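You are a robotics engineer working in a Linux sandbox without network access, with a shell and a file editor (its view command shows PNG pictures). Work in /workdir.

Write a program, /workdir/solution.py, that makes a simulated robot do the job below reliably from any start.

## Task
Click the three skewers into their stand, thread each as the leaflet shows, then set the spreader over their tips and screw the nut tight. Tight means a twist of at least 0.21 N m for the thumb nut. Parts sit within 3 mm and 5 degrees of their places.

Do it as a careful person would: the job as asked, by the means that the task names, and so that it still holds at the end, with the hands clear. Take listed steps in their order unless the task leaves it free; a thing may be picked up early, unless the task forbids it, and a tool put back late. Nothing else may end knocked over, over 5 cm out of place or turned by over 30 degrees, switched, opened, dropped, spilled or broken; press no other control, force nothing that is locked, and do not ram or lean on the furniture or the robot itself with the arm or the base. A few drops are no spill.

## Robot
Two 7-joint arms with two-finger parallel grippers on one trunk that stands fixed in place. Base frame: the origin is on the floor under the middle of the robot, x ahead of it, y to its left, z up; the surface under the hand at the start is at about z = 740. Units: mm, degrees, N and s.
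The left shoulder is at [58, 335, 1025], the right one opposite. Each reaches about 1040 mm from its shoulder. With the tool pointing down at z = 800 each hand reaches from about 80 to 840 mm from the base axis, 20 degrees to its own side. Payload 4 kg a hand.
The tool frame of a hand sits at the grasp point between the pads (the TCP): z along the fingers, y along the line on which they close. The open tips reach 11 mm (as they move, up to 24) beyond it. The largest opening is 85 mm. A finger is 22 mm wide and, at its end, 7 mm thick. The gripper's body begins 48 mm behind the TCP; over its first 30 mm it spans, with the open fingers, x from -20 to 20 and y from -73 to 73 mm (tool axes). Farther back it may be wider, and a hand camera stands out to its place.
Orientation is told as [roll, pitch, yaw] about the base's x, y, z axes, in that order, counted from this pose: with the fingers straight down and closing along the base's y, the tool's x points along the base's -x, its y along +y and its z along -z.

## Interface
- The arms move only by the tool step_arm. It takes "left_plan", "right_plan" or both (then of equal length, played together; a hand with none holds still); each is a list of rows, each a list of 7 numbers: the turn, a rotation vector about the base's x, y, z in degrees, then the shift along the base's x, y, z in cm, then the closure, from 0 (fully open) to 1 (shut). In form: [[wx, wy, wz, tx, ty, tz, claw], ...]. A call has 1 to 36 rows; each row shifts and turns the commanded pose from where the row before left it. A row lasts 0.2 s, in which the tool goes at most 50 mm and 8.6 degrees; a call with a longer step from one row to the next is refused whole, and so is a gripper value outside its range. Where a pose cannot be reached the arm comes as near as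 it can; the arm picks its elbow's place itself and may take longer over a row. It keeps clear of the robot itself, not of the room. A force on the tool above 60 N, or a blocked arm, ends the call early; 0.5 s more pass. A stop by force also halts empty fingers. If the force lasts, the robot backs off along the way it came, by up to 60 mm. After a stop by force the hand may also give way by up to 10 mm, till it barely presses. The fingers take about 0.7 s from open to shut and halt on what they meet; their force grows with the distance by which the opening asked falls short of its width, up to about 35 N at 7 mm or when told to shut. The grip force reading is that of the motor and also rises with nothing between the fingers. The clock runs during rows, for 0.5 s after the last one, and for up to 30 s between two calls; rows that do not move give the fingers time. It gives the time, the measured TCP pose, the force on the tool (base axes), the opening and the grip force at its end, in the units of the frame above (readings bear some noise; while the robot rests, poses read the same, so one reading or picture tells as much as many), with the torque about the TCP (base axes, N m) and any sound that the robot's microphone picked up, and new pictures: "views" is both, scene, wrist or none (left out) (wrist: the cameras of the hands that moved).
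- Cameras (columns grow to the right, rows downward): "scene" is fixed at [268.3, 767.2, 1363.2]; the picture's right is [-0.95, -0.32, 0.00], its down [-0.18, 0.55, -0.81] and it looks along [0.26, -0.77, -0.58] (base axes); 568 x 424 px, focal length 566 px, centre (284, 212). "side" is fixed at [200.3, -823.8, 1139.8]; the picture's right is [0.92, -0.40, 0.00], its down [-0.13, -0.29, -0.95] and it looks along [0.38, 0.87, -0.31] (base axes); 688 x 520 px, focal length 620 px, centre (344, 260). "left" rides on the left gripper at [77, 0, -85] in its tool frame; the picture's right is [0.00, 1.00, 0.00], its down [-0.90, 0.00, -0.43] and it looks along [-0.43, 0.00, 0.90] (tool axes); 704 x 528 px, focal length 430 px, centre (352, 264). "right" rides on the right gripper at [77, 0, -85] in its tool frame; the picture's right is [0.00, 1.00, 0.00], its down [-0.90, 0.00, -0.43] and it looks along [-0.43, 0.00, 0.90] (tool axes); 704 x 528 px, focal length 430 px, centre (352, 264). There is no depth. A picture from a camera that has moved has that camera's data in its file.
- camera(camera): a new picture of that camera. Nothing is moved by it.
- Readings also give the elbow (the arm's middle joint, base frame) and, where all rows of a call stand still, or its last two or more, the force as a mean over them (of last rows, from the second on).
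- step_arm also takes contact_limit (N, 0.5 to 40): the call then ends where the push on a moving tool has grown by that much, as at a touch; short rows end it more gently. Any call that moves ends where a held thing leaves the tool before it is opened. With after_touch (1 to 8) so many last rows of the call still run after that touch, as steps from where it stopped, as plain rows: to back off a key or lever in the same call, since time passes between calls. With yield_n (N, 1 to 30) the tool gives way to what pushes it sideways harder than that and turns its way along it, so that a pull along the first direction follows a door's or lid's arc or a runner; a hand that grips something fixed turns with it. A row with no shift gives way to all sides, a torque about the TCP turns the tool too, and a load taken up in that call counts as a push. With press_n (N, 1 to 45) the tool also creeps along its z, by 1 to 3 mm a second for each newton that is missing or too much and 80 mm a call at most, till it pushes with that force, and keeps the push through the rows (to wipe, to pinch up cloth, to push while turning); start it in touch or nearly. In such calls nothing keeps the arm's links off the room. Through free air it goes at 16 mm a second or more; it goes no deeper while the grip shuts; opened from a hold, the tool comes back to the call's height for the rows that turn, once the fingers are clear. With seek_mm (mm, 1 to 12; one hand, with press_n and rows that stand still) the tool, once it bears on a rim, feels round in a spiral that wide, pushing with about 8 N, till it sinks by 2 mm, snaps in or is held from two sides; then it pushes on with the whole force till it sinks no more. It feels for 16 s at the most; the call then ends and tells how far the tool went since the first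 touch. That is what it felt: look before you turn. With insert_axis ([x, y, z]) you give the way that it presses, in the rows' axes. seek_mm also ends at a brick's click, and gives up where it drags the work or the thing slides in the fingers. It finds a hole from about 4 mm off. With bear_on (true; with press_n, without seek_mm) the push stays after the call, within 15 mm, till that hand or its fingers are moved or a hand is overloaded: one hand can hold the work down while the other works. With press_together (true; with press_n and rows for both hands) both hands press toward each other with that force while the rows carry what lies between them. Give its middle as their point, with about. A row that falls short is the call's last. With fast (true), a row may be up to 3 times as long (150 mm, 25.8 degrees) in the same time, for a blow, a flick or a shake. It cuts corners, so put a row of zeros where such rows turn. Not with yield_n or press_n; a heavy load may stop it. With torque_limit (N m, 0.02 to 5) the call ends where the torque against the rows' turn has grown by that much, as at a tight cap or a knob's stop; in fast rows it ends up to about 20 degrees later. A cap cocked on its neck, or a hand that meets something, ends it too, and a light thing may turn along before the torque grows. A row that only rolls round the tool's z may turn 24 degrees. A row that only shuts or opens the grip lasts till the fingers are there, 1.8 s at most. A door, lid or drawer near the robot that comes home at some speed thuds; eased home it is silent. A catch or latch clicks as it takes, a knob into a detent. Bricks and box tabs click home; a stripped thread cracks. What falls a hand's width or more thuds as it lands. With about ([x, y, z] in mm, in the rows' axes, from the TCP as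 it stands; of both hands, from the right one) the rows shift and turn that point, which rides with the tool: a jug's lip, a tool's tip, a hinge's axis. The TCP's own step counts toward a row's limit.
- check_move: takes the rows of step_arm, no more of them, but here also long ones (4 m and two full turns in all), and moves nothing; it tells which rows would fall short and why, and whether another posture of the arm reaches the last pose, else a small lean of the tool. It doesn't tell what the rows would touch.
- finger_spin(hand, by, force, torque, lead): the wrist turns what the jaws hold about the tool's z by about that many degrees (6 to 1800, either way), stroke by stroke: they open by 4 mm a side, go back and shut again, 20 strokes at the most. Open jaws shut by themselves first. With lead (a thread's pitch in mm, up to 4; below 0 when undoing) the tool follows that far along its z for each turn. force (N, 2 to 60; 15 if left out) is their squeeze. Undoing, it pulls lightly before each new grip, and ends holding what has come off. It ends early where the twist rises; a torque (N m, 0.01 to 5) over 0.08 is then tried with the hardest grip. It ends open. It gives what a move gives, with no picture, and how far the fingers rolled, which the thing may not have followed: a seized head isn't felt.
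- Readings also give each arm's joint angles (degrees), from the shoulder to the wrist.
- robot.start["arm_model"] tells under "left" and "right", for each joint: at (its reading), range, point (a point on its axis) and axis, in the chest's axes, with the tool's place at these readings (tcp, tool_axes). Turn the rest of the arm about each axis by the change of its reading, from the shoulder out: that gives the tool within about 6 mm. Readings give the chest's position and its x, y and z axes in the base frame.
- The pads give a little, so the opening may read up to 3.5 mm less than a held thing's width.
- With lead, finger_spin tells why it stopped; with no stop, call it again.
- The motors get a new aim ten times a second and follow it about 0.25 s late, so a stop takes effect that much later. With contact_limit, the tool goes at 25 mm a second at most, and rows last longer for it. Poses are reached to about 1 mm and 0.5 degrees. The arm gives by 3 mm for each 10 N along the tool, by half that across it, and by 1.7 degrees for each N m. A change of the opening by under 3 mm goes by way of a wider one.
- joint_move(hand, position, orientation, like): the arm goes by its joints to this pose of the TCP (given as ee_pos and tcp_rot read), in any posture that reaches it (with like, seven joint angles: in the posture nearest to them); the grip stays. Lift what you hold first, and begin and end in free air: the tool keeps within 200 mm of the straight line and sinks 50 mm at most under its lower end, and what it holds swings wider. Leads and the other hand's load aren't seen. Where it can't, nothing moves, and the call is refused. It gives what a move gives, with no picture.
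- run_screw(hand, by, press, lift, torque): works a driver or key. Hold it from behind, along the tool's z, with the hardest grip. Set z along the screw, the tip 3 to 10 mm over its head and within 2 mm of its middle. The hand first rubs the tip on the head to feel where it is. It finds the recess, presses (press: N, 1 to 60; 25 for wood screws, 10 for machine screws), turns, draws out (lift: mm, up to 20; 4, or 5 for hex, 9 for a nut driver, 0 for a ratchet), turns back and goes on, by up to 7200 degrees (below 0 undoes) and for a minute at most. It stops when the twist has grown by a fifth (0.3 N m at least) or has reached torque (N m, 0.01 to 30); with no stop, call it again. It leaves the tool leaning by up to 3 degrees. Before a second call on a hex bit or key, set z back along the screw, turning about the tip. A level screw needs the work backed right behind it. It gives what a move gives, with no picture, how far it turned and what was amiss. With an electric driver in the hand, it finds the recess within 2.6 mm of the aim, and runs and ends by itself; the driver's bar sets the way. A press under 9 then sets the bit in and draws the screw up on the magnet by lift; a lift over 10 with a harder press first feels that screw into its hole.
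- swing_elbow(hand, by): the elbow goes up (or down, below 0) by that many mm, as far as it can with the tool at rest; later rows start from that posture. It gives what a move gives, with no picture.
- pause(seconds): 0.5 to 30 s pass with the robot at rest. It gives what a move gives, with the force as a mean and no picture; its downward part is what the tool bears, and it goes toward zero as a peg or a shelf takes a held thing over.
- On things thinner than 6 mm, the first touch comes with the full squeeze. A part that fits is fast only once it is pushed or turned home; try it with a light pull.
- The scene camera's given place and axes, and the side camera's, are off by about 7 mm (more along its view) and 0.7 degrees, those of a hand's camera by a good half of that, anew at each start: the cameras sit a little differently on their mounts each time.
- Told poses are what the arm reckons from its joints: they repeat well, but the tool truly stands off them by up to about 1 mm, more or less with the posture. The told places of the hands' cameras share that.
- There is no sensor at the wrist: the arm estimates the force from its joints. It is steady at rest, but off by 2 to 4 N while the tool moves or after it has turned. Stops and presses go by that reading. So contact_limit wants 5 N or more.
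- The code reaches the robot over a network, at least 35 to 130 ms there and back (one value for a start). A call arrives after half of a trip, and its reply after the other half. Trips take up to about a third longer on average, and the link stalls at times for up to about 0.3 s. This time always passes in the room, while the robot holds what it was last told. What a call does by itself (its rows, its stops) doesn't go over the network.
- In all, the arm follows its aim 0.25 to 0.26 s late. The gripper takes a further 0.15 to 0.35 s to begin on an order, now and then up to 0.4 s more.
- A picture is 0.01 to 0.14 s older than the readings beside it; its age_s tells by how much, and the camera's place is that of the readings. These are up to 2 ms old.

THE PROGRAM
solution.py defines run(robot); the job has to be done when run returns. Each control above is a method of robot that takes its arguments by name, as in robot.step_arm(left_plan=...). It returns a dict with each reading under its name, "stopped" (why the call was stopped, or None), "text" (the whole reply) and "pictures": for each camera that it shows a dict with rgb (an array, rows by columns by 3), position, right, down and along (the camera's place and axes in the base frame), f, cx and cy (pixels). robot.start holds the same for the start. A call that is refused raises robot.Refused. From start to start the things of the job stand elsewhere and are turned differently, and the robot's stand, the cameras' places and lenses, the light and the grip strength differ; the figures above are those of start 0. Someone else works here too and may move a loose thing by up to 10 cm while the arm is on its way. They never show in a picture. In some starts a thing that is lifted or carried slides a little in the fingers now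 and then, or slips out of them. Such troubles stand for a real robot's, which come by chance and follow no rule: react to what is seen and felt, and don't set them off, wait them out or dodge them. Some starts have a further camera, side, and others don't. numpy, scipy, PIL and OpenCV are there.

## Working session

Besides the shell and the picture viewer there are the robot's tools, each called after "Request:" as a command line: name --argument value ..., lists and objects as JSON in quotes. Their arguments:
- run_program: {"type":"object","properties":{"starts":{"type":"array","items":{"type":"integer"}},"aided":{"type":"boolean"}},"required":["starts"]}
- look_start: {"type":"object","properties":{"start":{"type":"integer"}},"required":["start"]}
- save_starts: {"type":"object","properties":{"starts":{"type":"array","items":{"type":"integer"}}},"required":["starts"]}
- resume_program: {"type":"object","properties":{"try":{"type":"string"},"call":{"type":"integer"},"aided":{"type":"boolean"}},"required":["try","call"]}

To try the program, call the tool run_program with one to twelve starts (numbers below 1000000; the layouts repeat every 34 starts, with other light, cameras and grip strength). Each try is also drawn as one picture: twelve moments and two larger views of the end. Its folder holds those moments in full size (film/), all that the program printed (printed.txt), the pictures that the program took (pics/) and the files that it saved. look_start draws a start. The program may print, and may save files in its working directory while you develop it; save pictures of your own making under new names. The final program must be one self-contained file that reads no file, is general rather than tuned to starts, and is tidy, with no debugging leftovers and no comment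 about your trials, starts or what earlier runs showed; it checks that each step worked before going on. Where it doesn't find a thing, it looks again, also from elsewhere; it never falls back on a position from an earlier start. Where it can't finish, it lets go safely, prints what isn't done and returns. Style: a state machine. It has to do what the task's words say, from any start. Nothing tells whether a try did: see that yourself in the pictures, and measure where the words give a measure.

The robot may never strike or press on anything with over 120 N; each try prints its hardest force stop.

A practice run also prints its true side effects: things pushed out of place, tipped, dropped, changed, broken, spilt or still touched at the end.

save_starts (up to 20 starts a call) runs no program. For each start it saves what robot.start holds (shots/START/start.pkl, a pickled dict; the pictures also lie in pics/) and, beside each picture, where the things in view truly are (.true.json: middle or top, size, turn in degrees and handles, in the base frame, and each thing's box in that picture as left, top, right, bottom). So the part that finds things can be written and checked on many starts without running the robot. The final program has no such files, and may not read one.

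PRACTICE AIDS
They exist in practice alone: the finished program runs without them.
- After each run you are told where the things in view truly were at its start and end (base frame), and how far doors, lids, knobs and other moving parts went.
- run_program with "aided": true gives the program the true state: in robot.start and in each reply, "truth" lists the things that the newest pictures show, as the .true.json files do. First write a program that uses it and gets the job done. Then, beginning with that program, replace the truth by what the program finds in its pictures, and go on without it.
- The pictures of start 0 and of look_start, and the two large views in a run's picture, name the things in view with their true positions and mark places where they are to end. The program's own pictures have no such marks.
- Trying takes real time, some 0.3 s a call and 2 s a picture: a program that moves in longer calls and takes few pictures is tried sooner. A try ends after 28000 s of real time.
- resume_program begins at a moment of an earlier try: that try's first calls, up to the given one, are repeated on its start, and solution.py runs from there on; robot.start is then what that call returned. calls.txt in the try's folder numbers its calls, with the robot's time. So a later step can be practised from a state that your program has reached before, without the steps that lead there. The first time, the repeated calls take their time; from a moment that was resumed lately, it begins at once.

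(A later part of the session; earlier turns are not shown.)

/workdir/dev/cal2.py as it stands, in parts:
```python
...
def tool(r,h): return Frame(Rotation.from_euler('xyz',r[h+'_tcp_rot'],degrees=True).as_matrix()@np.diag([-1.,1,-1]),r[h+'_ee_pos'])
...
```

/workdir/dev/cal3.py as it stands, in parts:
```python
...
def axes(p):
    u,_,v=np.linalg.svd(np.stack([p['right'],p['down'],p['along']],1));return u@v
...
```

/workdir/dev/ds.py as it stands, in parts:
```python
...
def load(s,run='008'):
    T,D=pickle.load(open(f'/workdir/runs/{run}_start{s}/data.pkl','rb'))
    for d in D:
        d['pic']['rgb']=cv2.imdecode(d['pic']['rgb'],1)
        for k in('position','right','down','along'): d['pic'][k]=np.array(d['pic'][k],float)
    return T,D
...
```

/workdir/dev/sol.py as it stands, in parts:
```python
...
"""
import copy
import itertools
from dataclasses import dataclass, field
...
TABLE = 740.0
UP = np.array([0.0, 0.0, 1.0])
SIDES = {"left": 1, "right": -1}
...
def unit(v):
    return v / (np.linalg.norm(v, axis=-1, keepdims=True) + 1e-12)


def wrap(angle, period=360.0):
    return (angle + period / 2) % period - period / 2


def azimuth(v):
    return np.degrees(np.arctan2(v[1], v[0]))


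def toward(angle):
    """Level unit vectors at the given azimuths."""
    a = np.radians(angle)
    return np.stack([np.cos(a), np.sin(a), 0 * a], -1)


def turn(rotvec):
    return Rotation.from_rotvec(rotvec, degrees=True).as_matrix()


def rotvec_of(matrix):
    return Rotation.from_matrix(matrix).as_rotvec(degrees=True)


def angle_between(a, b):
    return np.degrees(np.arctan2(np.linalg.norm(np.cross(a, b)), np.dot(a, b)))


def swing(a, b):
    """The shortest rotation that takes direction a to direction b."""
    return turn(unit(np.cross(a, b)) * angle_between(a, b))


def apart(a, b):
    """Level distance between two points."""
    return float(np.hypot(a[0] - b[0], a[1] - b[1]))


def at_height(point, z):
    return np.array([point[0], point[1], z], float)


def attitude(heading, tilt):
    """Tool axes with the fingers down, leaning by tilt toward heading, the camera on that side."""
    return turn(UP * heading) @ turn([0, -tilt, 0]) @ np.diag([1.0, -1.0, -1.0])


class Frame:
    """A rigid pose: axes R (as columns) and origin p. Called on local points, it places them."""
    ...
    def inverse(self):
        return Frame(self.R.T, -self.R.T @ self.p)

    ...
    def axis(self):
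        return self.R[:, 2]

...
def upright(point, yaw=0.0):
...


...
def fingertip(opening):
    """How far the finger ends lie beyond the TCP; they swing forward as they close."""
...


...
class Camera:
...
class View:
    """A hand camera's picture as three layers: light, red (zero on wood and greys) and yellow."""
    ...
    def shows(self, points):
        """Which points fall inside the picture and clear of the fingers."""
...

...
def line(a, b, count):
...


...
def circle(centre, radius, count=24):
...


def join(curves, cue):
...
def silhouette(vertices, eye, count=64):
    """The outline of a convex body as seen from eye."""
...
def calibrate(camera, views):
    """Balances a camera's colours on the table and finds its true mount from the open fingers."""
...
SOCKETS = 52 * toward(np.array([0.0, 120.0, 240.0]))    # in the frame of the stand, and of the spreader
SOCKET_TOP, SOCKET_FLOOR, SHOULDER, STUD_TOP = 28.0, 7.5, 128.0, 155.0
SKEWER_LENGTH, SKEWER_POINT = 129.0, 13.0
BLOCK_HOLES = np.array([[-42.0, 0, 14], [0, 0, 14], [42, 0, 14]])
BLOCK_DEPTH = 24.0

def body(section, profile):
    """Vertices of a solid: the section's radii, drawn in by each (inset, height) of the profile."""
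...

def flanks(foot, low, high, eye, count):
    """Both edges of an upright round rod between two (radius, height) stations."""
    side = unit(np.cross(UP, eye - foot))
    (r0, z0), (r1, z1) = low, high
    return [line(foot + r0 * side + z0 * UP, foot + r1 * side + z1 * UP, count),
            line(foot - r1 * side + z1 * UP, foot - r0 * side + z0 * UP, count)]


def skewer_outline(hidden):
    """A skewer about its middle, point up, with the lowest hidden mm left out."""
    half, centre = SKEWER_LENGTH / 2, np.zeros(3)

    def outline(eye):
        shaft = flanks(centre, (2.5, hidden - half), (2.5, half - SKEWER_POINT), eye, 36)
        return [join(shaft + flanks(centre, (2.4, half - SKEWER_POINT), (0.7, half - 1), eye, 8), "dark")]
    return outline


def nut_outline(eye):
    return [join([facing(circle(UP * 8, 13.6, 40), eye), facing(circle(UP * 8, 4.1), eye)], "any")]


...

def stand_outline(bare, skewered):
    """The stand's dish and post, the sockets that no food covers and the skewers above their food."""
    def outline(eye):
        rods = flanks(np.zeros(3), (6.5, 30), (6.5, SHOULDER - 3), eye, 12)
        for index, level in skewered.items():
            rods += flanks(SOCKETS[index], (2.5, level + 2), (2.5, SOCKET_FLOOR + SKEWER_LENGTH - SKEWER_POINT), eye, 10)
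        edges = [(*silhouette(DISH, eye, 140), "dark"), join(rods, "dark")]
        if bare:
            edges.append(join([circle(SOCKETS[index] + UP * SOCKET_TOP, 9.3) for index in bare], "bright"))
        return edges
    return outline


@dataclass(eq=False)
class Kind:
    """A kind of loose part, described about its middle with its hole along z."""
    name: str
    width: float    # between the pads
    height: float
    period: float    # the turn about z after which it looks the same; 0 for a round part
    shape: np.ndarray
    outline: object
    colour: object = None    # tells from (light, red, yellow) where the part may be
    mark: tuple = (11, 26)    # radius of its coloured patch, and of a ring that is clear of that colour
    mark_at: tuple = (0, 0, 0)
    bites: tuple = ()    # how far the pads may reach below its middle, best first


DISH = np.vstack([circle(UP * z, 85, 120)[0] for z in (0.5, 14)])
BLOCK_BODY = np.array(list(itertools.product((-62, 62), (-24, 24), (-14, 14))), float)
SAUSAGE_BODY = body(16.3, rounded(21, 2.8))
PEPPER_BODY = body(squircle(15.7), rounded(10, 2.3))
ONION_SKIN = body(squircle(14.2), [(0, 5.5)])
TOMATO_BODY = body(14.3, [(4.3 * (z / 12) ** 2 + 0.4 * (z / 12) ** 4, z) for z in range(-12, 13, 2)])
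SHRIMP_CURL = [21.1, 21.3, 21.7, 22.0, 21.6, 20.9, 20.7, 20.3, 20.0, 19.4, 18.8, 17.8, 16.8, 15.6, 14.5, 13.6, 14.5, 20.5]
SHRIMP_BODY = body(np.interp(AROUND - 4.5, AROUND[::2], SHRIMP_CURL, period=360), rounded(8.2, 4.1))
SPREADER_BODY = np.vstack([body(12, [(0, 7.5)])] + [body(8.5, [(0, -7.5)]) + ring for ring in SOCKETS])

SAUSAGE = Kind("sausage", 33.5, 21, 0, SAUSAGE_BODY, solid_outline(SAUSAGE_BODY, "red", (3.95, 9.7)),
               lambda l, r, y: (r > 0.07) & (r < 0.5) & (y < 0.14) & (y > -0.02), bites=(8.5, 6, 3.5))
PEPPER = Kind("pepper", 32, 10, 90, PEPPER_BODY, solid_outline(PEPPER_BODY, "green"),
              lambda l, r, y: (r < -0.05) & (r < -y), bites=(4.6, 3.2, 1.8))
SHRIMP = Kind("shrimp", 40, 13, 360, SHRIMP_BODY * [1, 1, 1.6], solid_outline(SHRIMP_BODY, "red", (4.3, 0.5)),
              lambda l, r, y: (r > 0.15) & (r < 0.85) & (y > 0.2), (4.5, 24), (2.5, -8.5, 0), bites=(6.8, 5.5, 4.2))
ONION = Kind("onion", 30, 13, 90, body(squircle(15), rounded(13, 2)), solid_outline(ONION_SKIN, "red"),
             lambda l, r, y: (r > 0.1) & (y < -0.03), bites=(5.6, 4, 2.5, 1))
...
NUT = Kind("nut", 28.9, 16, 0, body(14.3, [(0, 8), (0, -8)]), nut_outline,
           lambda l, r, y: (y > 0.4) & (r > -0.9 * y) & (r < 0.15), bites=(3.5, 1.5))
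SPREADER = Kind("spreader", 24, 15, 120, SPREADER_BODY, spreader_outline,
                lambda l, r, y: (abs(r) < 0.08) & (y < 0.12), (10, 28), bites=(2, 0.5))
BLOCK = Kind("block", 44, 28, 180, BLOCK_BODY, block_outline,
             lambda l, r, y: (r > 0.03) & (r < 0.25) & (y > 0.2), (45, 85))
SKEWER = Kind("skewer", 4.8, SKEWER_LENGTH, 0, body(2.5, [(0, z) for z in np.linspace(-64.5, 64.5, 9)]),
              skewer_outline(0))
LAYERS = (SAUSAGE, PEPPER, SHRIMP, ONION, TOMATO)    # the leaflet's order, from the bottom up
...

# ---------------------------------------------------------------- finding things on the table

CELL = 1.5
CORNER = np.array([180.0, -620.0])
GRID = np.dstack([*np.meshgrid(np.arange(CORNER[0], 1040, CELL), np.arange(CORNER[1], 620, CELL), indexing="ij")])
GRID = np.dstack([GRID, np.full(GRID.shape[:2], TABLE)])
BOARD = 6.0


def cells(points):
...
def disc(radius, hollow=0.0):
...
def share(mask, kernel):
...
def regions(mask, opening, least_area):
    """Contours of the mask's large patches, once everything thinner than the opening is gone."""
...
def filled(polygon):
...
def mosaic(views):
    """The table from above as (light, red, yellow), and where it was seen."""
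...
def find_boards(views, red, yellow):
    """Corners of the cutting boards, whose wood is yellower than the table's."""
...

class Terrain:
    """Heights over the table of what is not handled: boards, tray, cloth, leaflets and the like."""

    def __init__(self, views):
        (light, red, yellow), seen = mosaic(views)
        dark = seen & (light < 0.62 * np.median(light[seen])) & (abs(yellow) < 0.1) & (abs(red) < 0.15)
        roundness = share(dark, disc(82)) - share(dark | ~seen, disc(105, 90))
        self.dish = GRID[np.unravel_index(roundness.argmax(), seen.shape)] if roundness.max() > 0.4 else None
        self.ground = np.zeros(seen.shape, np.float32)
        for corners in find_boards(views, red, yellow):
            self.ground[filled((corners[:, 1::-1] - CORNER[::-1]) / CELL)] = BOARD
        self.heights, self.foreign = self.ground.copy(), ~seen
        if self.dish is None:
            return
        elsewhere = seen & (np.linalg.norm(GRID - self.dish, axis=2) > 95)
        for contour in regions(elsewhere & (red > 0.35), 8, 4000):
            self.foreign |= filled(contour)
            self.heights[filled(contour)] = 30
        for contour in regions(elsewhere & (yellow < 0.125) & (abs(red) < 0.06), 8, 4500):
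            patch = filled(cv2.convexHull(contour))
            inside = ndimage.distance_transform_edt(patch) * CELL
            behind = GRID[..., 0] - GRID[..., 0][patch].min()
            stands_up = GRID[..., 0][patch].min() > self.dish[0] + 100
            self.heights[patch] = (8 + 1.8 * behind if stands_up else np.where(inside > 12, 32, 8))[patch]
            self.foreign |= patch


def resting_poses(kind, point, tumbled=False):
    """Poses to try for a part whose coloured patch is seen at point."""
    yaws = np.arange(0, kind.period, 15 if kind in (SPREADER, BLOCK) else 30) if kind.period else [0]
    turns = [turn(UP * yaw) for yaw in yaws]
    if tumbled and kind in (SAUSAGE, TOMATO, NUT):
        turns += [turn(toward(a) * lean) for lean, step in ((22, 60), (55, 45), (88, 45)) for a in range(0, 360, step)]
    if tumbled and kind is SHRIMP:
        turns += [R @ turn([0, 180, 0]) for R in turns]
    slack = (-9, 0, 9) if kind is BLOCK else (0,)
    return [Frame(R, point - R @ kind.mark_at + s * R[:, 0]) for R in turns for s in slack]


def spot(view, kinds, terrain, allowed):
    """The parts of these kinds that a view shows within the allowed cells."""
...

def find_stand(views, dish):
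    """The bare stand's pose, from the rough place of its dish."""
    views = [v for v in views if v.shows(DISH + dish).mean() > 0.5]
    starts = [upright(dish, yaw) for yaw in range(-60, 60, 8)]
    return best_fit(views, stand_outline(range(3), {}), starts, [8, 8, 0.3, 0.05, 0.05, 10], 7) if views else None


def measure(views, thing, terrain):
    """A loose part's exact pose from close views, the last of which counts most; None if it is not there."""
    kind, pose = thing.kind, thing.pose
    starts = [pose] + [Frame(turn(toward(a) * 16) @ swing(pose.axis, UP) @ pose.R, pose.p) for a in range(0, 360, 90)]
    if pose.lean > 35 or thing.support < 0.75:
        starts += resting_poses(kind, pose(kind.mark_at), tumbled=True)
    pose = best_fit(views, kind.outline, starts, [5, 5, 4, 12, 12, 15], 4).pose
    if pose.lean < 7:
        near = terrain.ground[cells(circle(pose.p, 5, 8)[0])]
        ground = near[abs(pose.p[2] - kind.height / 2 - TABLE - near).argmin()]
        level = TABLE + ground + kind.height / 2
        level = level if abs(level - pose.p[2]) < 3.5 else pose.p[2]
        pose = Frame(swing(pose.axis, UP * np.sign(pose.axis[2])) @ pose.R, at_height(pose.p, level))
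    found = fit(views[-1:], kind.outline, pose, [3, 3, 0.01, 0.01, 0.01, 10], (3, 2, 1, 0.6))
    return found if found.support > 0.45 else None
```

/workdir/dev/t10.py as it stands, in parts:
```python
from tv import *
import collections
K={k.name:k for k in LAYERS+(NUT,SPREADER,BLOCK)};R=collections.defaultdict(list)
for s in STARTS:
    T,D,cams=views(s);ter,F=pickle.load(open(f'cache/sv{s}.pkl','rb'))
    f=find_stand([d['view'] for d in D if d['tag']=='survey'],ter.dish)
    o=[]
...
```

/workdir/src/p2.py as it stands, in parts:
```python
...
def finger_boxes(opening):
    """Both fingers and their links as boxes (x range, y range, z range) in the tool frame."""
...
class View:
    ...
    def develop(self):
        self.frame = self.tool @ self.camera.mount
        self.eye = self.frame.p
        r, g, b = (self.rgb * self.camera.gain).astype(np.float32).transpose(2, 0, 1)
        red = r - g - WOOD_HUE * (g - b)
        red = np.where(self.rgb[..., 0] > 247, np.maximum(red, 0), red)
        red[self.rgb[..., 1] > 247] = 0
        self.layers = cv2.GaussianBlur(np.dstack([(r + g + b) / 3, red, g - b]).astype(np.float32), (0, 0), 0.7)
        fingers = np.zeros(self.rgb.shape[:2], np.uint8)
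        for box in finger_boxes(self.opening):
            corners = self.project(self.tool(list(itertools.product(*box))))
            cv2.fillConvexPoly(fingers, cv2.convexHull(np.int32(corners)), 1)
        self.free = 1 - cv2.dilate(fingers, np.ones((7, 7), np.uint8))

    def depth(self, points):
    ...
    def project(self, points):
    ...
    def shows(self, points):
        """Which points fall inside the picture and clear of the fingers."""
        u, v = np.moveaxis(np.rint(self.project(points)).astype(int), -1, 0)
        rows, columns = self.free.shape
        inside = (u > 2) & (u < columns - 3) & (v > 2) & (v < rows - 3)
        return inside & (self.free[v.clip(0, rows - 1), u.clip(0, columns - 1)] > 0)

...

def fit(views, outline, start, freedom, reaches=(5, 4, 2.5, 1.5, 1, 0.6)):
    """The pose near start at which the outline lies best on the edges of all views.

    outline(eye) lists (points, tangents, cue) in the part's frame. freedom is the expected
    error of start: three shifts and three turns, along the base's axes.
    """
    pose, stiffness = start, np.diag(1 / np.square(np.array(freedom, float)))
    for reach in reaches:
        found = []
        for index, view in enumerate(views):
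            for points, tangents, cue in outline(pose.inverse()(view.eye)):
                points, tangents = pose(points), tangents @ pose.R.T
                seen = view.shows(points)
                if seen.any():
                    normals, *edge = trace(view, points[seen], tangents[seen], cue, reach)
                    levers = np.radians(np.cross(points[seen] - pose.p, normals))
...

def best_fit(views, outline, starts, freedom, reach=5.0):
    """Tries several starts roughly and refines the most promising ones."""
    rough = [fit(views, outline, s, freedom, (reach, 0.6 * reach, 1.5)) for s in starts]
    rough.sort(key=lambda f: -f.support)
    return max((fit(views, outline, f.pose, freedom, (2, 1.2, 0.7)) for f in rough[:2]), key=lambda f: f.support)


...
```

```bash
cd /workdir && python - <<'E'
import re
p=open('src/p2.py').read()
p=p.replace('''        fingers = np.zeros(self.rgb.shape[:2], np.uint8)
        for box in finger_boxes(self.opening):
            corners = self.project(self.tool(list(itertools.product(*box))))
            cv2.fillConvexPoly(fingers, cv2.convexHull(np.int32(corners)), 1)
        self.free = 1 - cv2.dilate(fingers, np.ones((7, 7), np.uint8))
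''','''        self.free = np.ones(self.rgb.shape[:2], np.uint8)
        for box in finger_boxes(self.opening):
            self.hide(self.tool(list(itertools.product(*box))))

    def hide(self, vertices):
        """Leaves out of account what a convex body covers."""
        hull = cv2.convexHull(np.int32(self.project(vertices).clip(-5000, 5000)))
        cv2.polylines(cv2.fillConvexPoly(self.free, hull, 0), [hull], True, 0, 6)
''')
p=p.replace('''def fit(views, outline, start, freedom, reaches=(5, 4, 2.5, 1.5, 1, 0.6)):''','''def fit(views, outline, start, freedom, reaches=(5, 4, 2.5, 1.5, 1, 0.6), axes=np.eye(3)):''')
p=p.replace('''three shifts and three turns, along the base's axes.''','''three shifts and three turns, along the given axes.''')
p=p.replace('''    pose, stiffness = start, np.diag(1 / np.square(np.array(freedom, float)))
''','''    scaled = np.kron(np.eye(2), axes) / freedom
    pose, stiffness = start, scaled @ scaled.T
''')
p=p.replace('''def best_fit(views, outline, starts, freedom, reach=5.0):''','''def best_fit(views, outline, starts, freedom, reach=5.0, axes=np.eye(3)):''')
p=p.replace('''(reach, 0.6 * reach, 1.5)) for s in starts]''','''(reach, 0.6 * reach, 1.5), axes) for s in starts]''')
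p=p.replace('''    return max((fit(views, outline, f.pose, freedom, (2, 1.2, 0.7)) for f in rough[:2]), key=lambda f: f.support)''','''    fine = [fit(views, outline, f.pose, freedom, (2, 1.2, 0.7), axes) for f in rough[:2]]
    return max(fine, key=lambda f: f.support)''')
p=p.replace("Which points fall inside the picture and clear of the fingers.","Which points fall inside the picture and are not hidden.")
open('src/p2.py','w').write(p)
E
sed -n 1,25p runs/007_start34/calls.txt | cut -c1-200; tail -30 runs/007_start34/printed.txt | cut -c1-600; grep -h "stopped in" runs/00*/log.txt | sed 's/.*stopped in row [0-9]* //' | sort | uniq -c
```

```text
1 5.0 s step_arm
2 8.3 s step_arm
3 11.7 s step_arm
4 12.9 s step_arm
5 16.1 s step_arm
6 18.0 s step_arm
7 20.5 s step_arm
8 21.7 s step_arm
9 22.8 s step_arm
10 25.0 s step_arm
11 26.2 s step_arm
12 29.9 s step_arm
13 31.9 s step_arm
14 33.6 s step_arm
15 34.7 s step_arm
16 35.9 s step_arm
17 38.6 s step_arm
18 39.9 s step_arm
19 43.9 s step_arm
20 45.8 s step_arm
21 48.4 s step_arm
22 49.5 s step_arm
23 50.8 s step_arm
24 54.6 s step_arm
25 55.9 s step_arm
real 1010.6472594738007
     21 (left hand)': "the force on the tool changed by as much as was asked; the commanded pose now lies on the row's line, as far along as the tool got"}
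      2 (left hand)': 'it sank and bears again, or is held from two sides; the commanded pose is now the measured one'}
      1 (left hand)': 'the held thing left the tool; the commanded pose is now the measured one'}
      2 (left hand): it sank and bears again, or is held from two sides; the commanded pose is now the measured one
      8 (right hand)': "the force on the tool changed by as much as was asked; the commanded pose now lies on the row's line, as far along as the tool got"}
      4 (right hand)': 'the held thing left the tool; the commanded pose is now the measured one'}
```

```bash
cd /workdir && cp -r src src_v0 && python - <<'E'
p=open('src/p3.py').read()
a=p.index('def skewer_outline'); b=p.index('def nut_outline')
p=p[:a]+'''def shaft_outline(low, high):
    """The stretch of a skewer between two heights over its middle."""
    return lambda eye: [join(flanks(np.zeros(3), 2.5, low, high, eye, 36), "any")]


'''+p[b:]
a=p.index('def flanks'); b=p.index('def shaft_outline')
p=p[:a]+'''def flanks(foot, radius, low, high, eye, count):
    """Both edges of an upright round rod between two heights."""
    side = radius * unit(np.cross(UP, eye - foot))
    return [line(foot + side + low * UP, foot + side + high * UP, count),
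            line(foot - side + high * UP, foot - side + low * UP, count)]


'''+p[b:]
a=p.index('def stand_outline'); b=p.index('@dataclass(eq=False)\nclass Kind')
p=p[:a]+'''def stand_outline(done):
    """The stand after these steps: dish, post, uncovered sockets and the skewers above their food."""
    levels = {step.socket: step.seat.p[2] + step.kind.height / 2 for step in done if step.kind in LAYERS}
    bare = [circle(SOCKETS[i] + UP * SOCKET_TOP, 9.3) for i in range(3) if i not in levels]

    def outline(eye):
        rods = flanks(np.zeros(3), 6.5, 30, SHOULDER - 3, eye, 12)
        for socket in (step.socket for step in done if step.kind is SKEWER):
            rods += flanks(SOCKETS[socket], 2.5, levels.get(socket, SOCKET_TOP) + 2, SKEWER_TIP - SKEWER_POINT, eye, 10)
        return [(*silhouette(DISH, eye, 140), "dark"), join(rods, "dark")] + [join([c], "bright") for c in bare]
    return outline


'''+p[b:]
p=p.replace("SKEWER_LENGTH, SKEWER_POINT = 129.0, 13.0\n","SKEWER_LENGTH, SKEWER_POINT = 129.0, 13.0\nSKEWER_TIP = SOCKET_FLOOR + SKEWER_LENGTH\n")
p=p.replace("BLOCK_BODY = np","STAND_PARTS = [body(6.5, [(0, 6), (0, SHOULDER)]), body(4, [(0, SHOULDER), (0, STUD_TOP)])] + [\n    body(9.5, [(0, 6), (0, SOCKET_TOP)]) + socket for socket in SOCKETS]\nBLOCK_BODY = np")
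p=p.replace("              skewer_outline(0))","              shaft_outline(-63, 50), bites=(0, -10, -20))")
p=p.replace("bites=(4.6, 3.2, 1.8)","bites=(4.6, 3.2, 1.8, 0)").replace("bites=(6.8, 5.5, 4.2)","bites=(7.1, 5.7, 4.4, 3)")
a=p.index('@dataclass(eq=False)\nclass Thing'); b=p.index('# ---------------------------------------------------------------- finding')
p=p[:a]+'''@dataclass(eq=False)
class Thing:
    kind: Kind
    pose: Frame
    support: float = 1.0

    @property
    def vertices(self):
        return self.pose(self.kind.shape)


@dataclass(eq=False)
class Step:
    kind: Kind
    seat: Frame    # where the part is to end, in the frame of the stand
    socket: int = None


def list_steps():
    steps = [Step(SKEWER, upright(SOCKETS[i] + UP * (SKEWER_TIP - SKEWER_LENGTH / 2)), i) for i in range(3)]
    level = SOCKET_TOP
    for kind in LAYERS:
        steps += [Step(kind, upright(SOCKETS[i] + UP * (level + kind.height / 2), 120 * i - 90), i) for i in range(3)]
        level += kind.height
    return steps + [Step(SPREADER, upright(UP * (SHOULDER + SPREADER.height / 2))),
                    Step(NUT, upright(UP * (SHOULDER + SPREADER.height + NUT.height / 2)))]


STEPS = list_steps()


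'''+p[b:]
a=p.index('class Terrain'); b=p.index('def resting_poses')
p=p[:a]+'''def within(point, radius):
    return np.linalg.norm(GRID[..., :2] - point[:2], axis=2) < radius


def find_stand(views, done, yaw=0.0):
    """The stand's pose, by way of its dark dish; None if the views do not show it."""
    (light, red, yellow), seen = mosaic(views)
    dark = seen & (light < 0.62 * np.median(light[seen])) & (abs(yellow) < 0.1) & (abs(red) < 0.15)
    roundness = share(dark, disc(82)) - share(dark, disc(105, 90))
    dish = GRID[np.unravel_index(roundness.argmax(), seen.shape)]
    views = sorted(views, key=lambda v: apart(v.eye, dish) - 500 * v.shows(DISH + dish).mean())[:1]
    starts = [upright(dish, yaw + change) for change in range(-60, 60, 8)]
    found = best_fit(views, stand_outline(done), starts, [8, 8, 0.3, 0.05, 0.05, 10], 7)
    return found.pose if found.support > 0.5 else None


class Terrain:
    """Heights over the table of what is not handled: boards, tray, cloth, leaflets and the like."""

    def __init__(self, views, dish):
        (_, red, yellow), seen = mosaic(views)
        self.boards, self.clutter = np.zeros((2, *seen.shape), np.float32)
        self.foreign = ~seen
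        for corners in find_boards(views, red, yellow):
            self.boards[filled((corners[:, 1::-1] - CORNER[::-1]) / CELL)] = BOARD
        elsewhere = seen & ~within(dish, 95)
        for contour in regions(elsewhere & (red > 0.35), 8, 4000):
            self.foreign |= filled(contour)
            self.clutter[filled(contour)] = 30
        for contour in regions(elsewhere & (yellow < 0.125) & (abs(red) < 0.06), 8, 4500):
            patch = filled(cv2.convexHull(contour))
            inside = ndimage.distance_transform_edt(patch) * CELL
            behind = GRID[..., 0] - GRID[..., 0][patch].min()
            stands_up = GRID[..., 0][patch].min() > dish[0] + 100
            self.clutter[patch] = (8 + 1.8 * behind if stands_up else np.where(inside > 12, 32, 8))[patch]
            self.foreign |= patch
        self.place_dish(dish)

    def place_dish(self, dish):
        self.ground = np.maximum(self.boards, np.float32(DISH_FLOOR * within(dish, 85)))
        rim = np.float32(14 * (within(dish, 86) & ~within(dish, 78)))
        self.heights = np.maximum.reduce([self.ground, rim, self.clutter * self.foreign])


'''+p[b:]
p=p.replace("BOARD = 6.0\n","BOARD, DISH_FLOOR = 6.0, 6.0\n")
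a=p.index('def find_stand(views, dish)'); b=p.index('def measure')
p=p[:a]+'''def measure(views, thing, terrain):
    """A loose part's exact pose from close views, the last of which counts most; None if it is not there."""
    kind, pose = thing.kind, thing.pose
    beneath = terrain.heights[cells(pose(1.2 * kind.shape))]
    if kind is not BLOCK and (np.ptp(beneath) > 2 or pose.lean > 10 or thing.support < 0.75):
        level = swing(pose.axis, UP) @ pose.R
        starts = [pose] + [Frame(turn(toward(a) * 16) @ level, pose.p) for a in range(0, 360, 90)]
        if pose.lean > 35 or thing.support < 0.75:
            starts += resting_poses(kind, pose(kind.mark_at), tumbled=True)
        pose = best_fit(views, kind.outline, starts, [5, 5, 4, 12, 12, 15], 4).pose
    if pose.lean < (3 if kind is SPREADER else 7):
        near = terrain.ground[cells(circle(pose.p, 5, 8)[0])]
        height = TABLE + near[abs(pose.p[2] - kind.height / 2 - TABLE - near).argmin()] + kind.height / 2
        height = height if pose.p[2] < height + 4 else pose.p[2]
        pose = Frame(swing(pose.axis, UP * np.sign(pose.axis[2])) @ pose.R, at_height(pose.p, height))
    found = fit(views[-1:], kind.outline, pose, [3, 3, 0.01, 0.01, 0.01, 10], (4, 3, 2, 1, 0.6))
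    return found.pose if found.support > 0.45 else None


def measure_held(view, thing):
    """A part's exact pose between the fingers, where it may have slid or swung; None if it is not seen."""
    kind, pose = thing.kind, thing.pose
    across = unit(np.cross(view.tool.R[:, 1], pose.axis))
    axes = np.column_stack([across, np.cross(pose.axis, across), pose.axis])
    twists = (0, -20, 20) if kind in (SHRIMP, SPREADER) else (0,)
    starts = [Frame(turn(pose.axis * twist) @ pose.R, pose.p) for twist in twists]
    kept = best_fit([view], kind.outline, starts, [3, 1, 0.02, 0.02, 0.02, 8], 4, axes)
    starts = [Frame(turn(axes[:, 1] * pitch) @ kept.pose.R, kept.pose.p - UP * sag)
              for pitch in (0, -25, 25) for sag in (0, 6)]
    slid = best_fit([view], kind.outline, starts, [4, 1, 4, 0.02, 12, 8], 4, axes)
    found = slid if slid.support > kept.support + 0.1 else kept
    return found.pose if found.support > 0.3 else None


class Scene:
    """What is known of the table: the terrain, the stand with the steps done, and the loose parts."""

    def __init__(self, terrain, stand):
        self.terrain, self.stand = terrain, stand
        self.done, self.loose = [], []
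        self.block, self.full_holes = None, list(BLOCK_HOLES)

    def things(self):
        if self.block is None:
            return self.loose
        rise = UP * (SKEWER_LENGTH / 2 - BLOCK_DEPTH)
        skewers = [Thing(SKEWER, upright(self.block.pose(hole) + rise)) for hole in self.full_holes]
        return self.loose + [self.block] + skewers

    def assembly(self):
        return [self.stand(part) for part in STAND_PARTS + [step.seat(step.kind.shape) for step in self.done]]

    def solids(self, but=None):
        """The vertices of every part that stands on the terrain."""
        others = [t for t in self.things() if not (but and t.kind is but.kind and apart(t.pose.p, but.pose.p) < 5)]
        return self.assembly() + [thing.vertices for thing in others]

    def remove(self, thing):
        if thing in self.loose:
            self.loose.remove(thing)
        elif thing.kind is SKEWER:
            self.full_holes = [hole for hole in self.full_holes if apart(self.block.pose(hole), thing.pose.p) > 15]

    def review(self, views, area):
        """Replaces what is remembered of an area by what the views show there."""
        allowed, seen = area & ~self.terrain.foreign, []
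        for view in views:
            for part in self.assembly():
                view.hide(part)
            seen += spot(view, LAYERS + (NUT, SPREADER, BLOCK), self.terrain, allowed)
            self.loose = [t for t in self.loose if not (area[cells(t.vertices)] & view.shows(t.vertices)).all()]
        self.loose = [old for old in self.loose if all(apart(old.pose.p, new.pose.p) > 20 for new in seen)]
        self.loose += distinct(thing for thing in seen if thing.kind is not BLOCK)
        for block in distinct(thing for thing in seen if thing.kind is BLOCK)[:1]:
            if self.block and abs(wrap(block.pose.yaw - self.block.pose.yaw)) > 90:
                block.pose = upright(block.pose.p, block.pose.yaw + 180)
            self.block = block

    def sight_stand(self, view):
        return fit([view], stand_outline(self.done), self.stand, [4, 4, 0.3, 0.02, 0.02, 3])

    def track_stand(self, view):
        """Follows the stand, which is loose on the table. Tells whether the view shows it."""
        found = self.sight_stand(view)
        pose = found.pose if found.support > 0.45 else find_stand([view], self.done, self.stand.yaw)
        if pose:
            self.stand = upright(at_height(pose.p, TABLE), pose.yaw)
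            self.terrain.place_dish(pose.p)
        return pose is not None
'''
open('src/p3.py','w').write(p)
E
cat > src/p4.py <<'E'


# ---------------------------------------------------------------- planning

UPPER_ARM, FOREARM, HAND, REACH = 421.0, 315.0, 309.0, 728.0
ALOFT = TABLE + STUD_TOP + 15    # hands and their loads travel above this
OPEN = 85.0
RELEASE = 10.0    # how much wider than a part the fingers go to let go of it


def wrist_offset(side, tool):
    """From the shoulder to the wrist."""
    return tool.p - HAND * tool.axis - [58, 335 * SIDES[side], 1025]


def strain(side, tool):
    """How hard a pose is on an arm: 0 is easy, and 1 the most that is asked of it."""
    offset = wrist_offset(side, tool)
    span, hinge = np.linalg.norm(offset), unit(np.cross(UP, offset))
    dip = np.arccos(np.clip((span ** 2 + FOREARM ** 2 - UPPER_ARM ** 2) / (2 * span * FOREARM), -1, 1))
    forearm = turn(hinge * np.degrees(dip)) @ unit(offset)
    bend = angle_between(forearm, tool.axis)
    droop = 90 - angle_between(np.cross(hinge, forearm), tool.axis)
    twist = angle_between(swing(forearm, tool.axis) @ hinge, -tool.R[:, 1])
    roll = angle_between(np.cross(forearm, tool.axis), -tool.R[:, 1]) * min(bend / 30, 1)
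    return max(0, (span - 640) / (REACH - 640), (330 - span) / 80, (bend - 85) / 25, (30 - droop) / 50,
               (twist - 50) / 70, (roll - 90) / 70)


def effort(side, *tools):
    worst = max(strain(side, tool) for tool in tools)
    return 2.5 * worst ** 2 if worst <= 1 else np.inf


def within_reach(side, tool):
    """The pose, drawn level toward the shoulder as far as the arm's length demands."""
    offset = wrist_offset(side, tool)
    room = np.sqrt(REACH ** 2 - offset[2] ** 2) / np.hypot(*offset[:2])
    return tool + at_height(offset, 0) * min(room - 1, 0)


@functools.cache
def hand_points(opening):
    """Points all over the hand, in the tool frame: fingers, palm, knuckles, body and camera."""
    boxes = finger_boxes(opening) + [
        ((-20, 20), (-37, 37), (-78, -48)), ((-14, 14), (-69, 69), (-95, -56)), ((-45, 45), (-45, 45), (-150, -78)),
        ((-58, -45), (-30, 30), (-112, -78)), ((45, 100), (-45, 45), (-112, -80))]
    points = []
    for box in boxes:
        ticks = [np.linspace(a, b, int(abs(b - a) / 8) + 2) for a, b in box]
        lattice = np.array(list(itertools.product(*ticks)))
        points.append(lattice[(lattice[..., None] == box).any((1, 2))])
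    return np.vstack(points)


class Relief:
    """Heights of all that a hand has to keep off, with a tight margin and with a roomy one."""

    def __init__(self, terrain, solids):
        heights = terrain.heights.copy()
        for vertices in solids:
            hull = cv2.convexHull(np.int32(np.column_stack(cells(vertices)[::-1])))
            top = float(vertices[:, 2].max() - TABLE)
            heights = np.maximum(heights, cv2.fillConvexPoly(np.zeros_like(heights), hull, top))
        self.tight = np.maximum(cv2.dilate(heights, disc(1.6)), cv2.dilate((heights + 4) * (heights > 112), disc(4.6)))
        self.roomy = cv2.dilate(self.tight, disc(4.6))

    def lift(self, points, roomy=False):
        """How far the points have to rise to be clear."""
        return float((TABLE + (self.roomy if roomy else self.tight)[cells(points)] - points[:, 2]).max())


@functools.cache
def holds(kind):
    """Ways to take a part, cheapest first, as (cost, the tool's pose in the part's frame)."""
    if kind is SHRIMP:
        headings = {heading: abs(wrap(heading - 90, 180)) ** 0.5 / 2.5 for heading in range(0, 360, 15)}
    else:
        headings = dict.fromkeys(range(0, 360, 90 if kind.period == 90 else 15), 0)
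    tip, ways = fingertip(kind.width), []
    for (rank, bite), tilt in itertools.product(enumerate(kind.bites), range(-60, 61, 10)):
        down = attitude(0, tilt).T @ -UP
        anchor = np.array([np.clip(10 * down[0], -5, 5), 0, tip - 6])
        lowest = 7 * abs(down[0]) + (tip - 4) * down[2] + 4
        middle = anchor + down * (lowest - bite - anchor @ down)
        for heading, cost in headings.items():
            R = attitude(heading, tilt)
            ways.append((cost + rank + ((tilt - 15) / 30) ** 2, Frame(R, -R @ middle)))
    return sorted(ways, key=lambda way: way[0])


def stances(thing):
    """The poses that describe a part equally well and whose z could end upward."""
    pose, flip = thing.pose, Frame(turn([0, 180, 0]), np.zeros(3))
    if not thing.kind.period:
        pose = Frame(swing(UP, pose.axis) @ turn(UP * azimuth(pose.axis) * (pose.lean > 5)), pose.p)
    if thing.kind not in LAYERS:
        return [pose]
    return [stance for stance in (pose, pose @ flip) if stance.axis[2] > -0.3]


@dataclass
class Plan:
    cost: float = np.inf
    tool: Frame = None
    side: str = None
    opening: float = None
    thing: Thing = None
    hold: Frame = None


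def best_opening(kind, tool, relief):
    """The cost and the opening with which the fingers come down best on both sides of a part."""
    if relief.lift(tool(hand_points(kind.width))) > 1:
        return np.inf, None
    options = [(np.inf, None)]
    for cost, play in ((0, 26), (0.2, 18), (0.7, 12), (1.6, 7)):
        points = tool(hand_points(kind.width + play))
        if relief.lift(points) <= 1:
            options.append((cost + np.clip(relief.lift(points, roomy=True) - 1, 0, 3) / 3, kind.width + play))
    return min(options)


def plan_grasp(thing, relief, way_there, way_on):
    """The best grasp of a part, given the costs way_there(side, tool) and way_on(side, hold)."""
    best = Plan()
    for (base, hold), stance in itertools.product(holds(thing.kind), stances(thing)):
        tool = stance @ hold
        if base > best.cost or tool.axis[2] > -0.4:
            continue
        squeeze, opening = best_opening(thing.kind, tool, relief)
        for side in SIDES:
            cost = base + squeeze + way_there(side, tool)
            if cost < best.cost:
                cost += effort(side, tool, tool + UP * 40)
            if cost < best.cost:
                cost += way_on(side, hold)
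            if cost < best.cost:
                best = Plan(cost, tool, side, opening, thing, hold)
    return best


def plan_placing(side, kind, hold, seat, leeway, relief, now=None):
    """The best pose in which to let go of a held part: on its seat, or up to leeway above it."""
    best = Plan()
    for yaw in range(0, 360, 120 if kind is SPREADER else 15):
        tool = seat @ upright(np.zeros(3), yaw) @ hold
        askew = abs(wrap(yaw, kind.period)) if kind.period else 0
        cost = (askew > 0) + askew / 180 + (abs(wrap(tool.yaw - now.yaw)) / 20 if now else 0)
        if cost > best.cost:
            continue
        drop = max(0, *(relief.lift(tool(hand_points(kind.width + play))) - 1 for play in (0, RELEASE)))
        if drop <= leeway:
            tool += UP * drop
            cost += drop / 80 + effort(side, tool, tool + UP * (leeway - drop + 30))
            best = Plan(cost, tool) if cost < best.cost else best
    return best


def free_spots(scene, relief, kind):
    """A few level places with room round them, on which a part can be set down."""
    uneven = cv2.morphologyEx(relief.tight, cv2.MORPH_GRADIENT, disc(3)) > 0
    room = ndimage.distance_transform_edt(~(uneven | scene.terrain.foreign | (relief.tight > BOARD))) * CELL
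    score, spots = np.minimum(room, 90) - np.linalg.norm(GRID - [560, 0, TABLE], axis=2) / 12, []
    score[(GRID[..., 0] < 350) | (room < abs(kind.shape[:, :2]).max() + 14)] = -np.inf
    while len(spots) < 5 and score.max() > -np.inf:
        cell = np.unravel_index(score.argmax(), score.shape)
        spots.append(upright(GRID[cell] + UP * (scene.terrain.ground[cell] + kind.height / 2)))
        score[within(GRID[cell], 130)] = -np.inf
    return spots


def plan_vantage(side, point, bearing, obstacles):
    """A pose from which a hand's camera sees a point from the side, looking about along a bearing."""
    best = Plan()
    for heading, slant in itertools.product(np.arange(-30, -111, -5) * SIDES[side], (55, 45)):
        R = attitude(heading, slant + 15)
        tool = Frame(R, point - 310 * attitude(heading, slant)[:, 2] - R @ [77, 0, -85])
        in_line = sum(abs(np.cross(toward(heading), obstacle - point)[2]) < 16 for obstacle in obstacles)
        cost = effort(side, tool) + (wrap(heading - bearing, 180) / 25) ** 2 + 2 * in_line + (55 - slant) / 20
        best = Plan(cost, tool) if cost < best.cost else best
    return best
E
cat > src/p5.py <<'E'


# ---------------------------------------------------------------- the arms

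class Setback(Exception):
    """A step did not work."""


class Arm:
    """One arm with its gripper and its camera."""

    def __init__(self, robot, side):
        self.robot, self.side = robot, side
        self.note(robot.start)
        self.aim = self.tool
        self.asked_opening = min(self.opening, OPEN)
        self.load, self.hold = None, None    # the kind of part held, and the tool's pose in its frame
        picture = robot.start["pictures"][side]
        axes = Rotation.from_matrix(np.column_stack([picture[key] for key in ("right", "down", "along")]))
        self.camera = Camera(self.tool.inverse() @ Frame(axes.as_matrix(), picture["position"]))

    def note(self, reply):
        self.reply = reply
        turned = Rotation.from_euler("xyz", reply[self.side + "_tcp_rot"], degrees=True).as_matrix()
        self.tool = Frame(turned @ np.diag([-1.0, 1.0, -1.0]), reply[self.side + "_ee_pos"])
        self.opening = reply[self.side + "_opening"]

    @property
    def held(self):
        return Thing(self.load, self.tool @ self.hold.inverse())

    def grips(self, kind):
        return 0.7 * kind.width < self.opening < kind.width + 5

    def heard(self, sound):
        return sound in str(self.reply.get("heard"))

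    def play(self, steps, **options):
        """Runs rows of turns and shifts. Tells whether the call was stopped."""
        rows = [[*map(float, step), float(1 - self.asked_opening / OPEN)] for step in steps]
        self.note(self.robot.step_arm(**{self.side + "_plan": rows}, **options))
        if self.reply["stopped"] or "press_n" in options:
            self.aim = self.tool
        if self.load and not self.grips(self.load):
            name, self.load = self.load.name, None
            raise Setback(f"the {name} left the fingers")
        return bool(self.reply["stopped"])

    def rest(self, rows=3, **options):
        self.play(np.zeros((rows, 6)), **options)

    def set_opening(self, opening):
        self.asked_opening = opening
        self.rest(1)

    def let_go(self):
        width, self.load = self.load.width, None
        self.set_opening(max(width, self.opening) + RELEASE)

    def look(self):
        self.rest(views="wrist")
        self.aim = self.tool
        return View(self.reply["pictures"][self.side], self.camera, self.tool, self.opening)

    def coordinates(self, tool, twist=0.0):
        """Place, tilt and heading of a pose, the heading wound to about this twist of the wrist."""
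        tilt = swing(-UP, tool.axis)
        expected = azimuth(wrist_offset(self.side, tool)) + twist
        return np.r_[tool.p, rotvec_of(tilt), expected + wrap(azimuth(tilt.T @ tool.R[:, 0]) - expected)]

    def steps_to(self, goals, stride):
        roll, bend, spin = self.reply[self.side + "_joint angles"][4:]
        twist = -SIDES[self.side] * (spin + roll * np.cos(np.radians(bend)))
        stations = [self.coordinates(self.aim, twist)] + [self.coordinates(goal) for goal in goals]
        poses = [self.aim]
        for a, b in zip(stations, stations[1:]):
            turning = np.linalg.norm((b - a)[3:6]) + abs(b[6] - a[6])
            count = int(max(np.linalg.norm((b - a)[:3]) / stride, turning / 8) + 0.999)
            poses += [within_reach(self.side, Frame(turn(c[3:6]) @ attitude(c[6], 0), c[:3]))
                      for c in np.linspace(a, b, count + 1)[1:]]
        self.aim = poses[-1]
        return [np.r_[rotvec_of(b.R @ a.R.T), (b.p - a.p) / 10] for a, b in zip(poses, poses[1:])]

    def move(self, *goals, stride=38):
        """Goes through free air by way of these poses."""
        steps = self.steps_to(goals, stride)
        for first in range(0, len(steps), 36):
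            if self.play(steps[first:first + 36]):
                raise Setback(f"the {self.side} arm was stopped: {self.reply['stopped']}")
        miss = self.aim.inverse() @ self.tool
        if np.linalg.norm(miss.p) > 8 or np.linalg.norm(rotvec_of(miss.R)) > 4:
            self.aim = self.tool
            raise Setback(f"the {self.side} arm fell short")

    def lower(self, goal):
        """Goes slowly to a pose and stops at a touch. Gives the distance that was left."""
        self.play(self.steps_to([goal], 5)[:36], contact_limit=8)
        return self.tool.p[2] - goal.p[2]

    def feel_in(self):
        """Presses down lightly and feels round for a hole."""
        self.rest(5, press_n=10, seek_mm=4, insert_axis=[0, 0, -1])

    def aloft(self, tool):
        """The pose at the height at which hand and load just pass over everything."""
        lowest = tool(hand_points(0))[:, 2].min()
        if self.load:
            slip = 25 if self.load is SKEWER else 0
            lowest = min(lowest, (tool @ self.hold.inverse())(self.load.shape)[:, 2].min() - slip)
        return tool + UP * (ALOFT - lowest)

    def raised(self, tool):
        return max(tool, self.aloft(tool), key=lambda pose: pose.p[2])

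    def travel(self, goal):
        self.move(self.raised(self.aim), self.raised(goal), goal)

    def park(self):
        home = Frame(attitude(0, 0), [400, 420 * SIDES[self.side], 1030])
        if apart(home.p, self.aim.p) > 10:
            self.travel(home)
E
cat > src/p6.py <<'E'


# ---------------------------------------------------------------- the job

# Rounds of looking over the table: the cameras' places ahead, and to each hand's own side.
ROUNDS = (((340, 510, 680), 210), ((380, 560, 720), 50), ((330, 520, 710), 430))
MOST_SETBACKS = 30
TWIST = 0.3    # N m, asked of the nut
PITCH = 1.25


class Job:
    """The state machine. Each state is a method that returns the next one."""

    def __init__(self, robot):
        self.robot = robot
        self.arms = {side: Arm(robot, side) for side in SIDES}
        self.arm = self.arms["left"]
        self.scene = self.grasp = self.placing = self.overview = None
        self.rounds = self.setbacks = 0
        self.visits = collections.Counter()    # how often each state was entered for the present step
        self.tried = []    # the grasps made for the present step

    def run(self):
        state = self.survey
        while state:
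            self.visits[state] += 1
            try:
                state = state() if self.visits[state] <= 25 and self.setbacks <= MOST_SETBACKS else self.give_up()
            except (Setback, self.robot.Refused) as trouble:
                print(f"Setback: {trouble}.")
                self.setbacks += 1
                self.arm.aim = self.arm.tool
                state = self.recover

    # ---- helpers

    @property
    def step(self):
        return STEPS[len(self.scene.done)]

    @property
    def seat(self):
        return self.scene.stand @ self.step.seat

    @property
    def other_arm(self):
        return next(arm for arm in self.arms.values() if arm is not self.arm)

    def use(self, side):
        """Makes one arm the working one and gets the other out of its way."""
        self.arm = self.arms[side]
        self.other_arm.park()
        return self.arm

    def look_round(self):
        """Each hand's views of the table, from other places each time."""
        ahead, aside = ROUNDS[self.rounds % len(ROUNDS)]
        self.rounds += 1
        views, R = {side: [] for side in SIDES}, attitude(0, 25)
        for side, x in itertools.product(SIDES, ahead):
            arm = self.use(side)
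            arm.asked_opening = OPEN
            arm.travel(Frame(R, [x, aside * SIDES[side] - 20, 1180] - R @ arm.camera.mount.p))
            views[side].append(arm.look())
        return views

    def look_from_side(self, point, bearing):
        """The other hand's view of a point over the stand."""
        rods = [rod for rod in self.scene.stand([[0, 0, 0], *SOCKETS]) if apart(rod, point) > 20]
        vantage = plan_vantage(self.other_arm.side, point, bearing, rods)
        if not vantage.tool:
            raise Setback("there is no side view of the stand")
        self.other_arm.asked_opening = OPEN
        self.other_arm.travel(vantage.tool)
        return self.other_arm.look()

    def plan_fitting(self, side, hold, relief, now=None):
        """Where the tool puts a part so held on the stand."""
        kind, seat = self.step.kind, self.seat
        if kind is NUT and (hold.lean > 2 or apart(hold.p, (0, 0)) > 2):
            return Plan()
        leeway = TABLE + SKEWER_TIP - 20 - seat.p[2] if kind in LAYERS else 4
        return plan_placing(side, kind, hold, seat, leeway, relief, now)

    def plan_setting_down(self, side, hold, relief, spots):
        plans = (plan_placing(side, self.step.kind, hold, spot, 2, relief) for spot in spots)
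        return min(plans, key=lambda plan: plan.cost, default=Plan())

    def plan_taking(self, things, inertia):
        """The best grasp of any of these parts, with an eye to fitting it afterwards."""
        scene, kind, known = self.scene, self.step.kind, {}
        relief = Relief(scene.terrain, scene.solids())
        spots = free_spots(scene, relief, kind)

        def way_there(side, tool):
            repeats = sum((apart(tool.p, old.p) < 25) * (1 + 2 * (abs(wrap(tool.yaw - old.yaw, 180)) < 20))
                          for old in self.tried)
            change = abs(wrap(tool.yaw - self.arm.tool.yaw)) / 90 if side == self.arm.side else 1
            return repeats + inertia * change + max(0, -SIDES[side] * tool.p[1]) / 200

        def way_on(side, hold):
            key = side, round(hold.p[2], 1), round(hold.R[2, 0], 2), round(hold.yaw) % (kind.period or 1)
            if key not in known:
                known[key] = self.plan_fitting(side, hold, relief).cost
                if known[key] == np.inf and kind is not SKEWER:
                    known[key] = 6 + self.plan_setting_down(side, hold, relief, spots).cost
            return known[key]

        plans = (plan_grasp(thing, Relief(scene.terrain, scene.solids(thing)), way_there, way_on) for thing in things)
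        return min(plans, key=lambda plan: plan.cost, default=Plan())

    def wanted(self, near=None):
        """The loose parts that would do for the present step."""
        return [thing for thing in self.scene.things()
                if thing.kind is self.step.kind and (near is None or apart(thing.pose.p, near.pose.p) < 12)]

    def step_done(self):
        self.scene.done.append(self.step)
        self.visits.clear()
        self.tried, self.rounds = [], 0
        return self.choose if len(self.scene.done) < len(STEPS) else self.finish

    # ---- states

    def survey(self):
        """Calibrates the hand cameras and finds the stand and all loose parts."""
        if self.rounds > len(ROUNDS):
            return self.give_up
        by_side = self.look_round()
        if not all([calibrate(self.arms[side].camera, views) for side, views in by_side.items()]):
            return self.survey
        views = sum(by_side.values(), [])
        stand = find_stand(views, [])
        if not stand:
            return self.survey
        self.scene = Scene(Terrain(views, stand.p), upright(at_height(stand.p, TABLE), stand.yaw))
        self.scene.review(views, within(stand.p, np.inf))
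        return self.choose

    def search(self):
        """Looks over the whole table again."""
        if self.rounds >= 3 * len(ROUNDS):
            return self.give_up
        scene, views = self.scene, sum(self.look_round().values(), [])
        scene.terrain.foreign &= Terrain(views, scene.stand.p).foreign
        scene.track_stand(min(views, key=lambda view: apart(view.eye, scene.stand.p)))
        scene.review(views, within(scene.stand.p, np.inf))
        return self.choose

    def choose(self):
        self.grasp = self.plan_taking(self.wanted(), 0.2)
        return self.approach if self.grasp.tool else self.search

    def approach(self):
        """Looks at the chosen part from above and aside; it may have been moved meanwhile."""
        arm, grasp = self.use(self.grasp.side), self.grasp
        asides = [arm.aloft(grasp.tool + way * grasp.tool.R[:, 1]) for way in (-60, 60)]
        arm.asked_opening = OPEN
        arm.travel(min(asides, key=lambda tool: strain(arm.side, tool)))
        self.overview = arm.look()
        self.scene.review([self.overview], within(grasp.thing.pose.p, 150))
        return self.close_in if self.wanted(near=grasp.thing) else self.choose

    def close_in(self):
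        """Measures the part from just above it and settles the grasp."""
        arm, planned = self.arm, self.grasp
        thing = self.wanted(near=planned.thing)[0]
        arm.asked_opening = max(planned.opening, 60)
        arm.travel(planned.tool + UP * (thing.vertices[:, 2].max() - thing.pose.p[2] + 40))
        subject = thing if thing in self.scene.loose else self.scene.block
        pose = measure([self.overview, arm.look()], subject, self.scene.terrain)
        if not pose:
            self.tried.append(planned.tool)
            raise Setback(f"the {subject.kind.name} is not where it was seen")
        subject.pose = pose
        self.grasp = self.plan_taking(self.wanted(near=thing), 1.5)
        if not self.grasp.tool:
            return self.choose
        turning = np.linalg.norm(rotvec_of(self.grasp.tool.R @ planned.tool.R.T))
        return self.take if self.grasp.side == arm.side and (turning < 35 or self.visits[self.close_in] > 3) else self.approach

    def take(self):
        arm, grasp, thing = self.arm, self.grasp, self.grasp.thing
        self.tried.append(grasp.tool)
        arm.asked_opening = grasp.opening
        arm.move(grasp.tool + UP * (thing.vertices[:, 2].max() - thing.pose.p[2] + 22))
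        arm.rest()
        if arm.lower(grasp.tool) > 4:
            raise Setback(f"the fingers met something above the {thing.kind.name}")
        arm.set_opening(0)
        if not arm.grips(thing.kind):
            arm.set_opening(grasp.opening)
            raise Setback(f"the fingers missed the {thing.kind.name}")
        self.scene.remove(thing)
        arm.load, arm.hold = thing.kind, grasp.hold
        arm.move(arm.aim + UP * 36, stride=12)
        return self.carry

    def carry(self):
        arm = self.arm
        self.placing = self.plan_fitting(arm.side, arm.hold, Relief(self.scene.terrain, self.scene.solids()))
        if not self.placing.tool:
            return self.set_down
        arm.travel(arm.aloft(self.placing.tool))
        return self.align

    def align(self):
        """Measures the held part and the stand in one picture, and brings the one over the other."""
        arm, kind, view = self.arm, self.step.kind, self.arm.look()
        if kind is not SKEWER:
            pose = measure_held(view, arm.held)
            if not pose:
                return self.set_down
            arm.hold = pose.inverse() @ arm.tool
        view.hide(arm.held.vertices)
        if not self.scene.track_stand(view):
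            raise Setback("the stand is not in sight")
        self.placing = self.plan_fitting(arm.side, arm.hold, Relief(self.scene.terrain, self.scene.solids()), arm.tool)
        if not self.placing.tool:
            return self.set_down
        arm.move(arm.aloft(self.placing.tool))
        if apart(arm.tool.p, view.tool.p) > 8:
            return self.align
        return {SKEWER: self.click_in, SPREADER: self.set_spreader, NUT: self.start_nut}.get(kind, self.thread)

    def click_in(self):
        """Sets the skewer plumb over its socket, as the other hand sees it, and pushes it home."""
        arm = self.arm
        if arm.lower(self.placing.tool + UP * 75) > 5:
            raise Setback("the skewer met something above its socket")
        view = self.look_from_side(at_height(self.seat.p, TABLE + 90), azimuth(arm.tool.R[:, 1]))
        pose = measure_skewer(view, self.scene, arm.held.pose, arm.tool)
        if pose:
            arm.hold = pose.inverse() @ arm.tool
        home = upright(self.seat.p, arm.held.pose.yaw) @ arm.hold
        arm.move(home + UP * 60)
        arm.rest()
        arm.lower(home + UP * -12)
        if not arm.heard("snap"):
            arm.feel_in()
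        if not arm.heard("snap"):
            raise Setback("the skewer did not click in")
        arm.let_go()
        return self.check

    def thread(self):
        arm = self.arm
        arm.rest()
        arm.lower(self.placing.tool)
        if arm.held.pose.p[2] > TABLE + SKEWER_TIP - 14:
            raise Setback(f"the {arm.load.name} did not go onto its skewer")
        arm.let_go()
        return self.check

    def set_spreader(self):
        arm = self.arm
        arm.rest()
        if arm.lower(self.placing.tool + UP * -4) > 6.5:
            arm.feel_in()
        if arm.held.pose.p[2] > self.seat.p[2] + 3:
            raise Setback("the spreader did not go over the tips")
        arm.let_go()
        return self.check

    def start_nut(self):
        arm = self.arm
        arm.rest()
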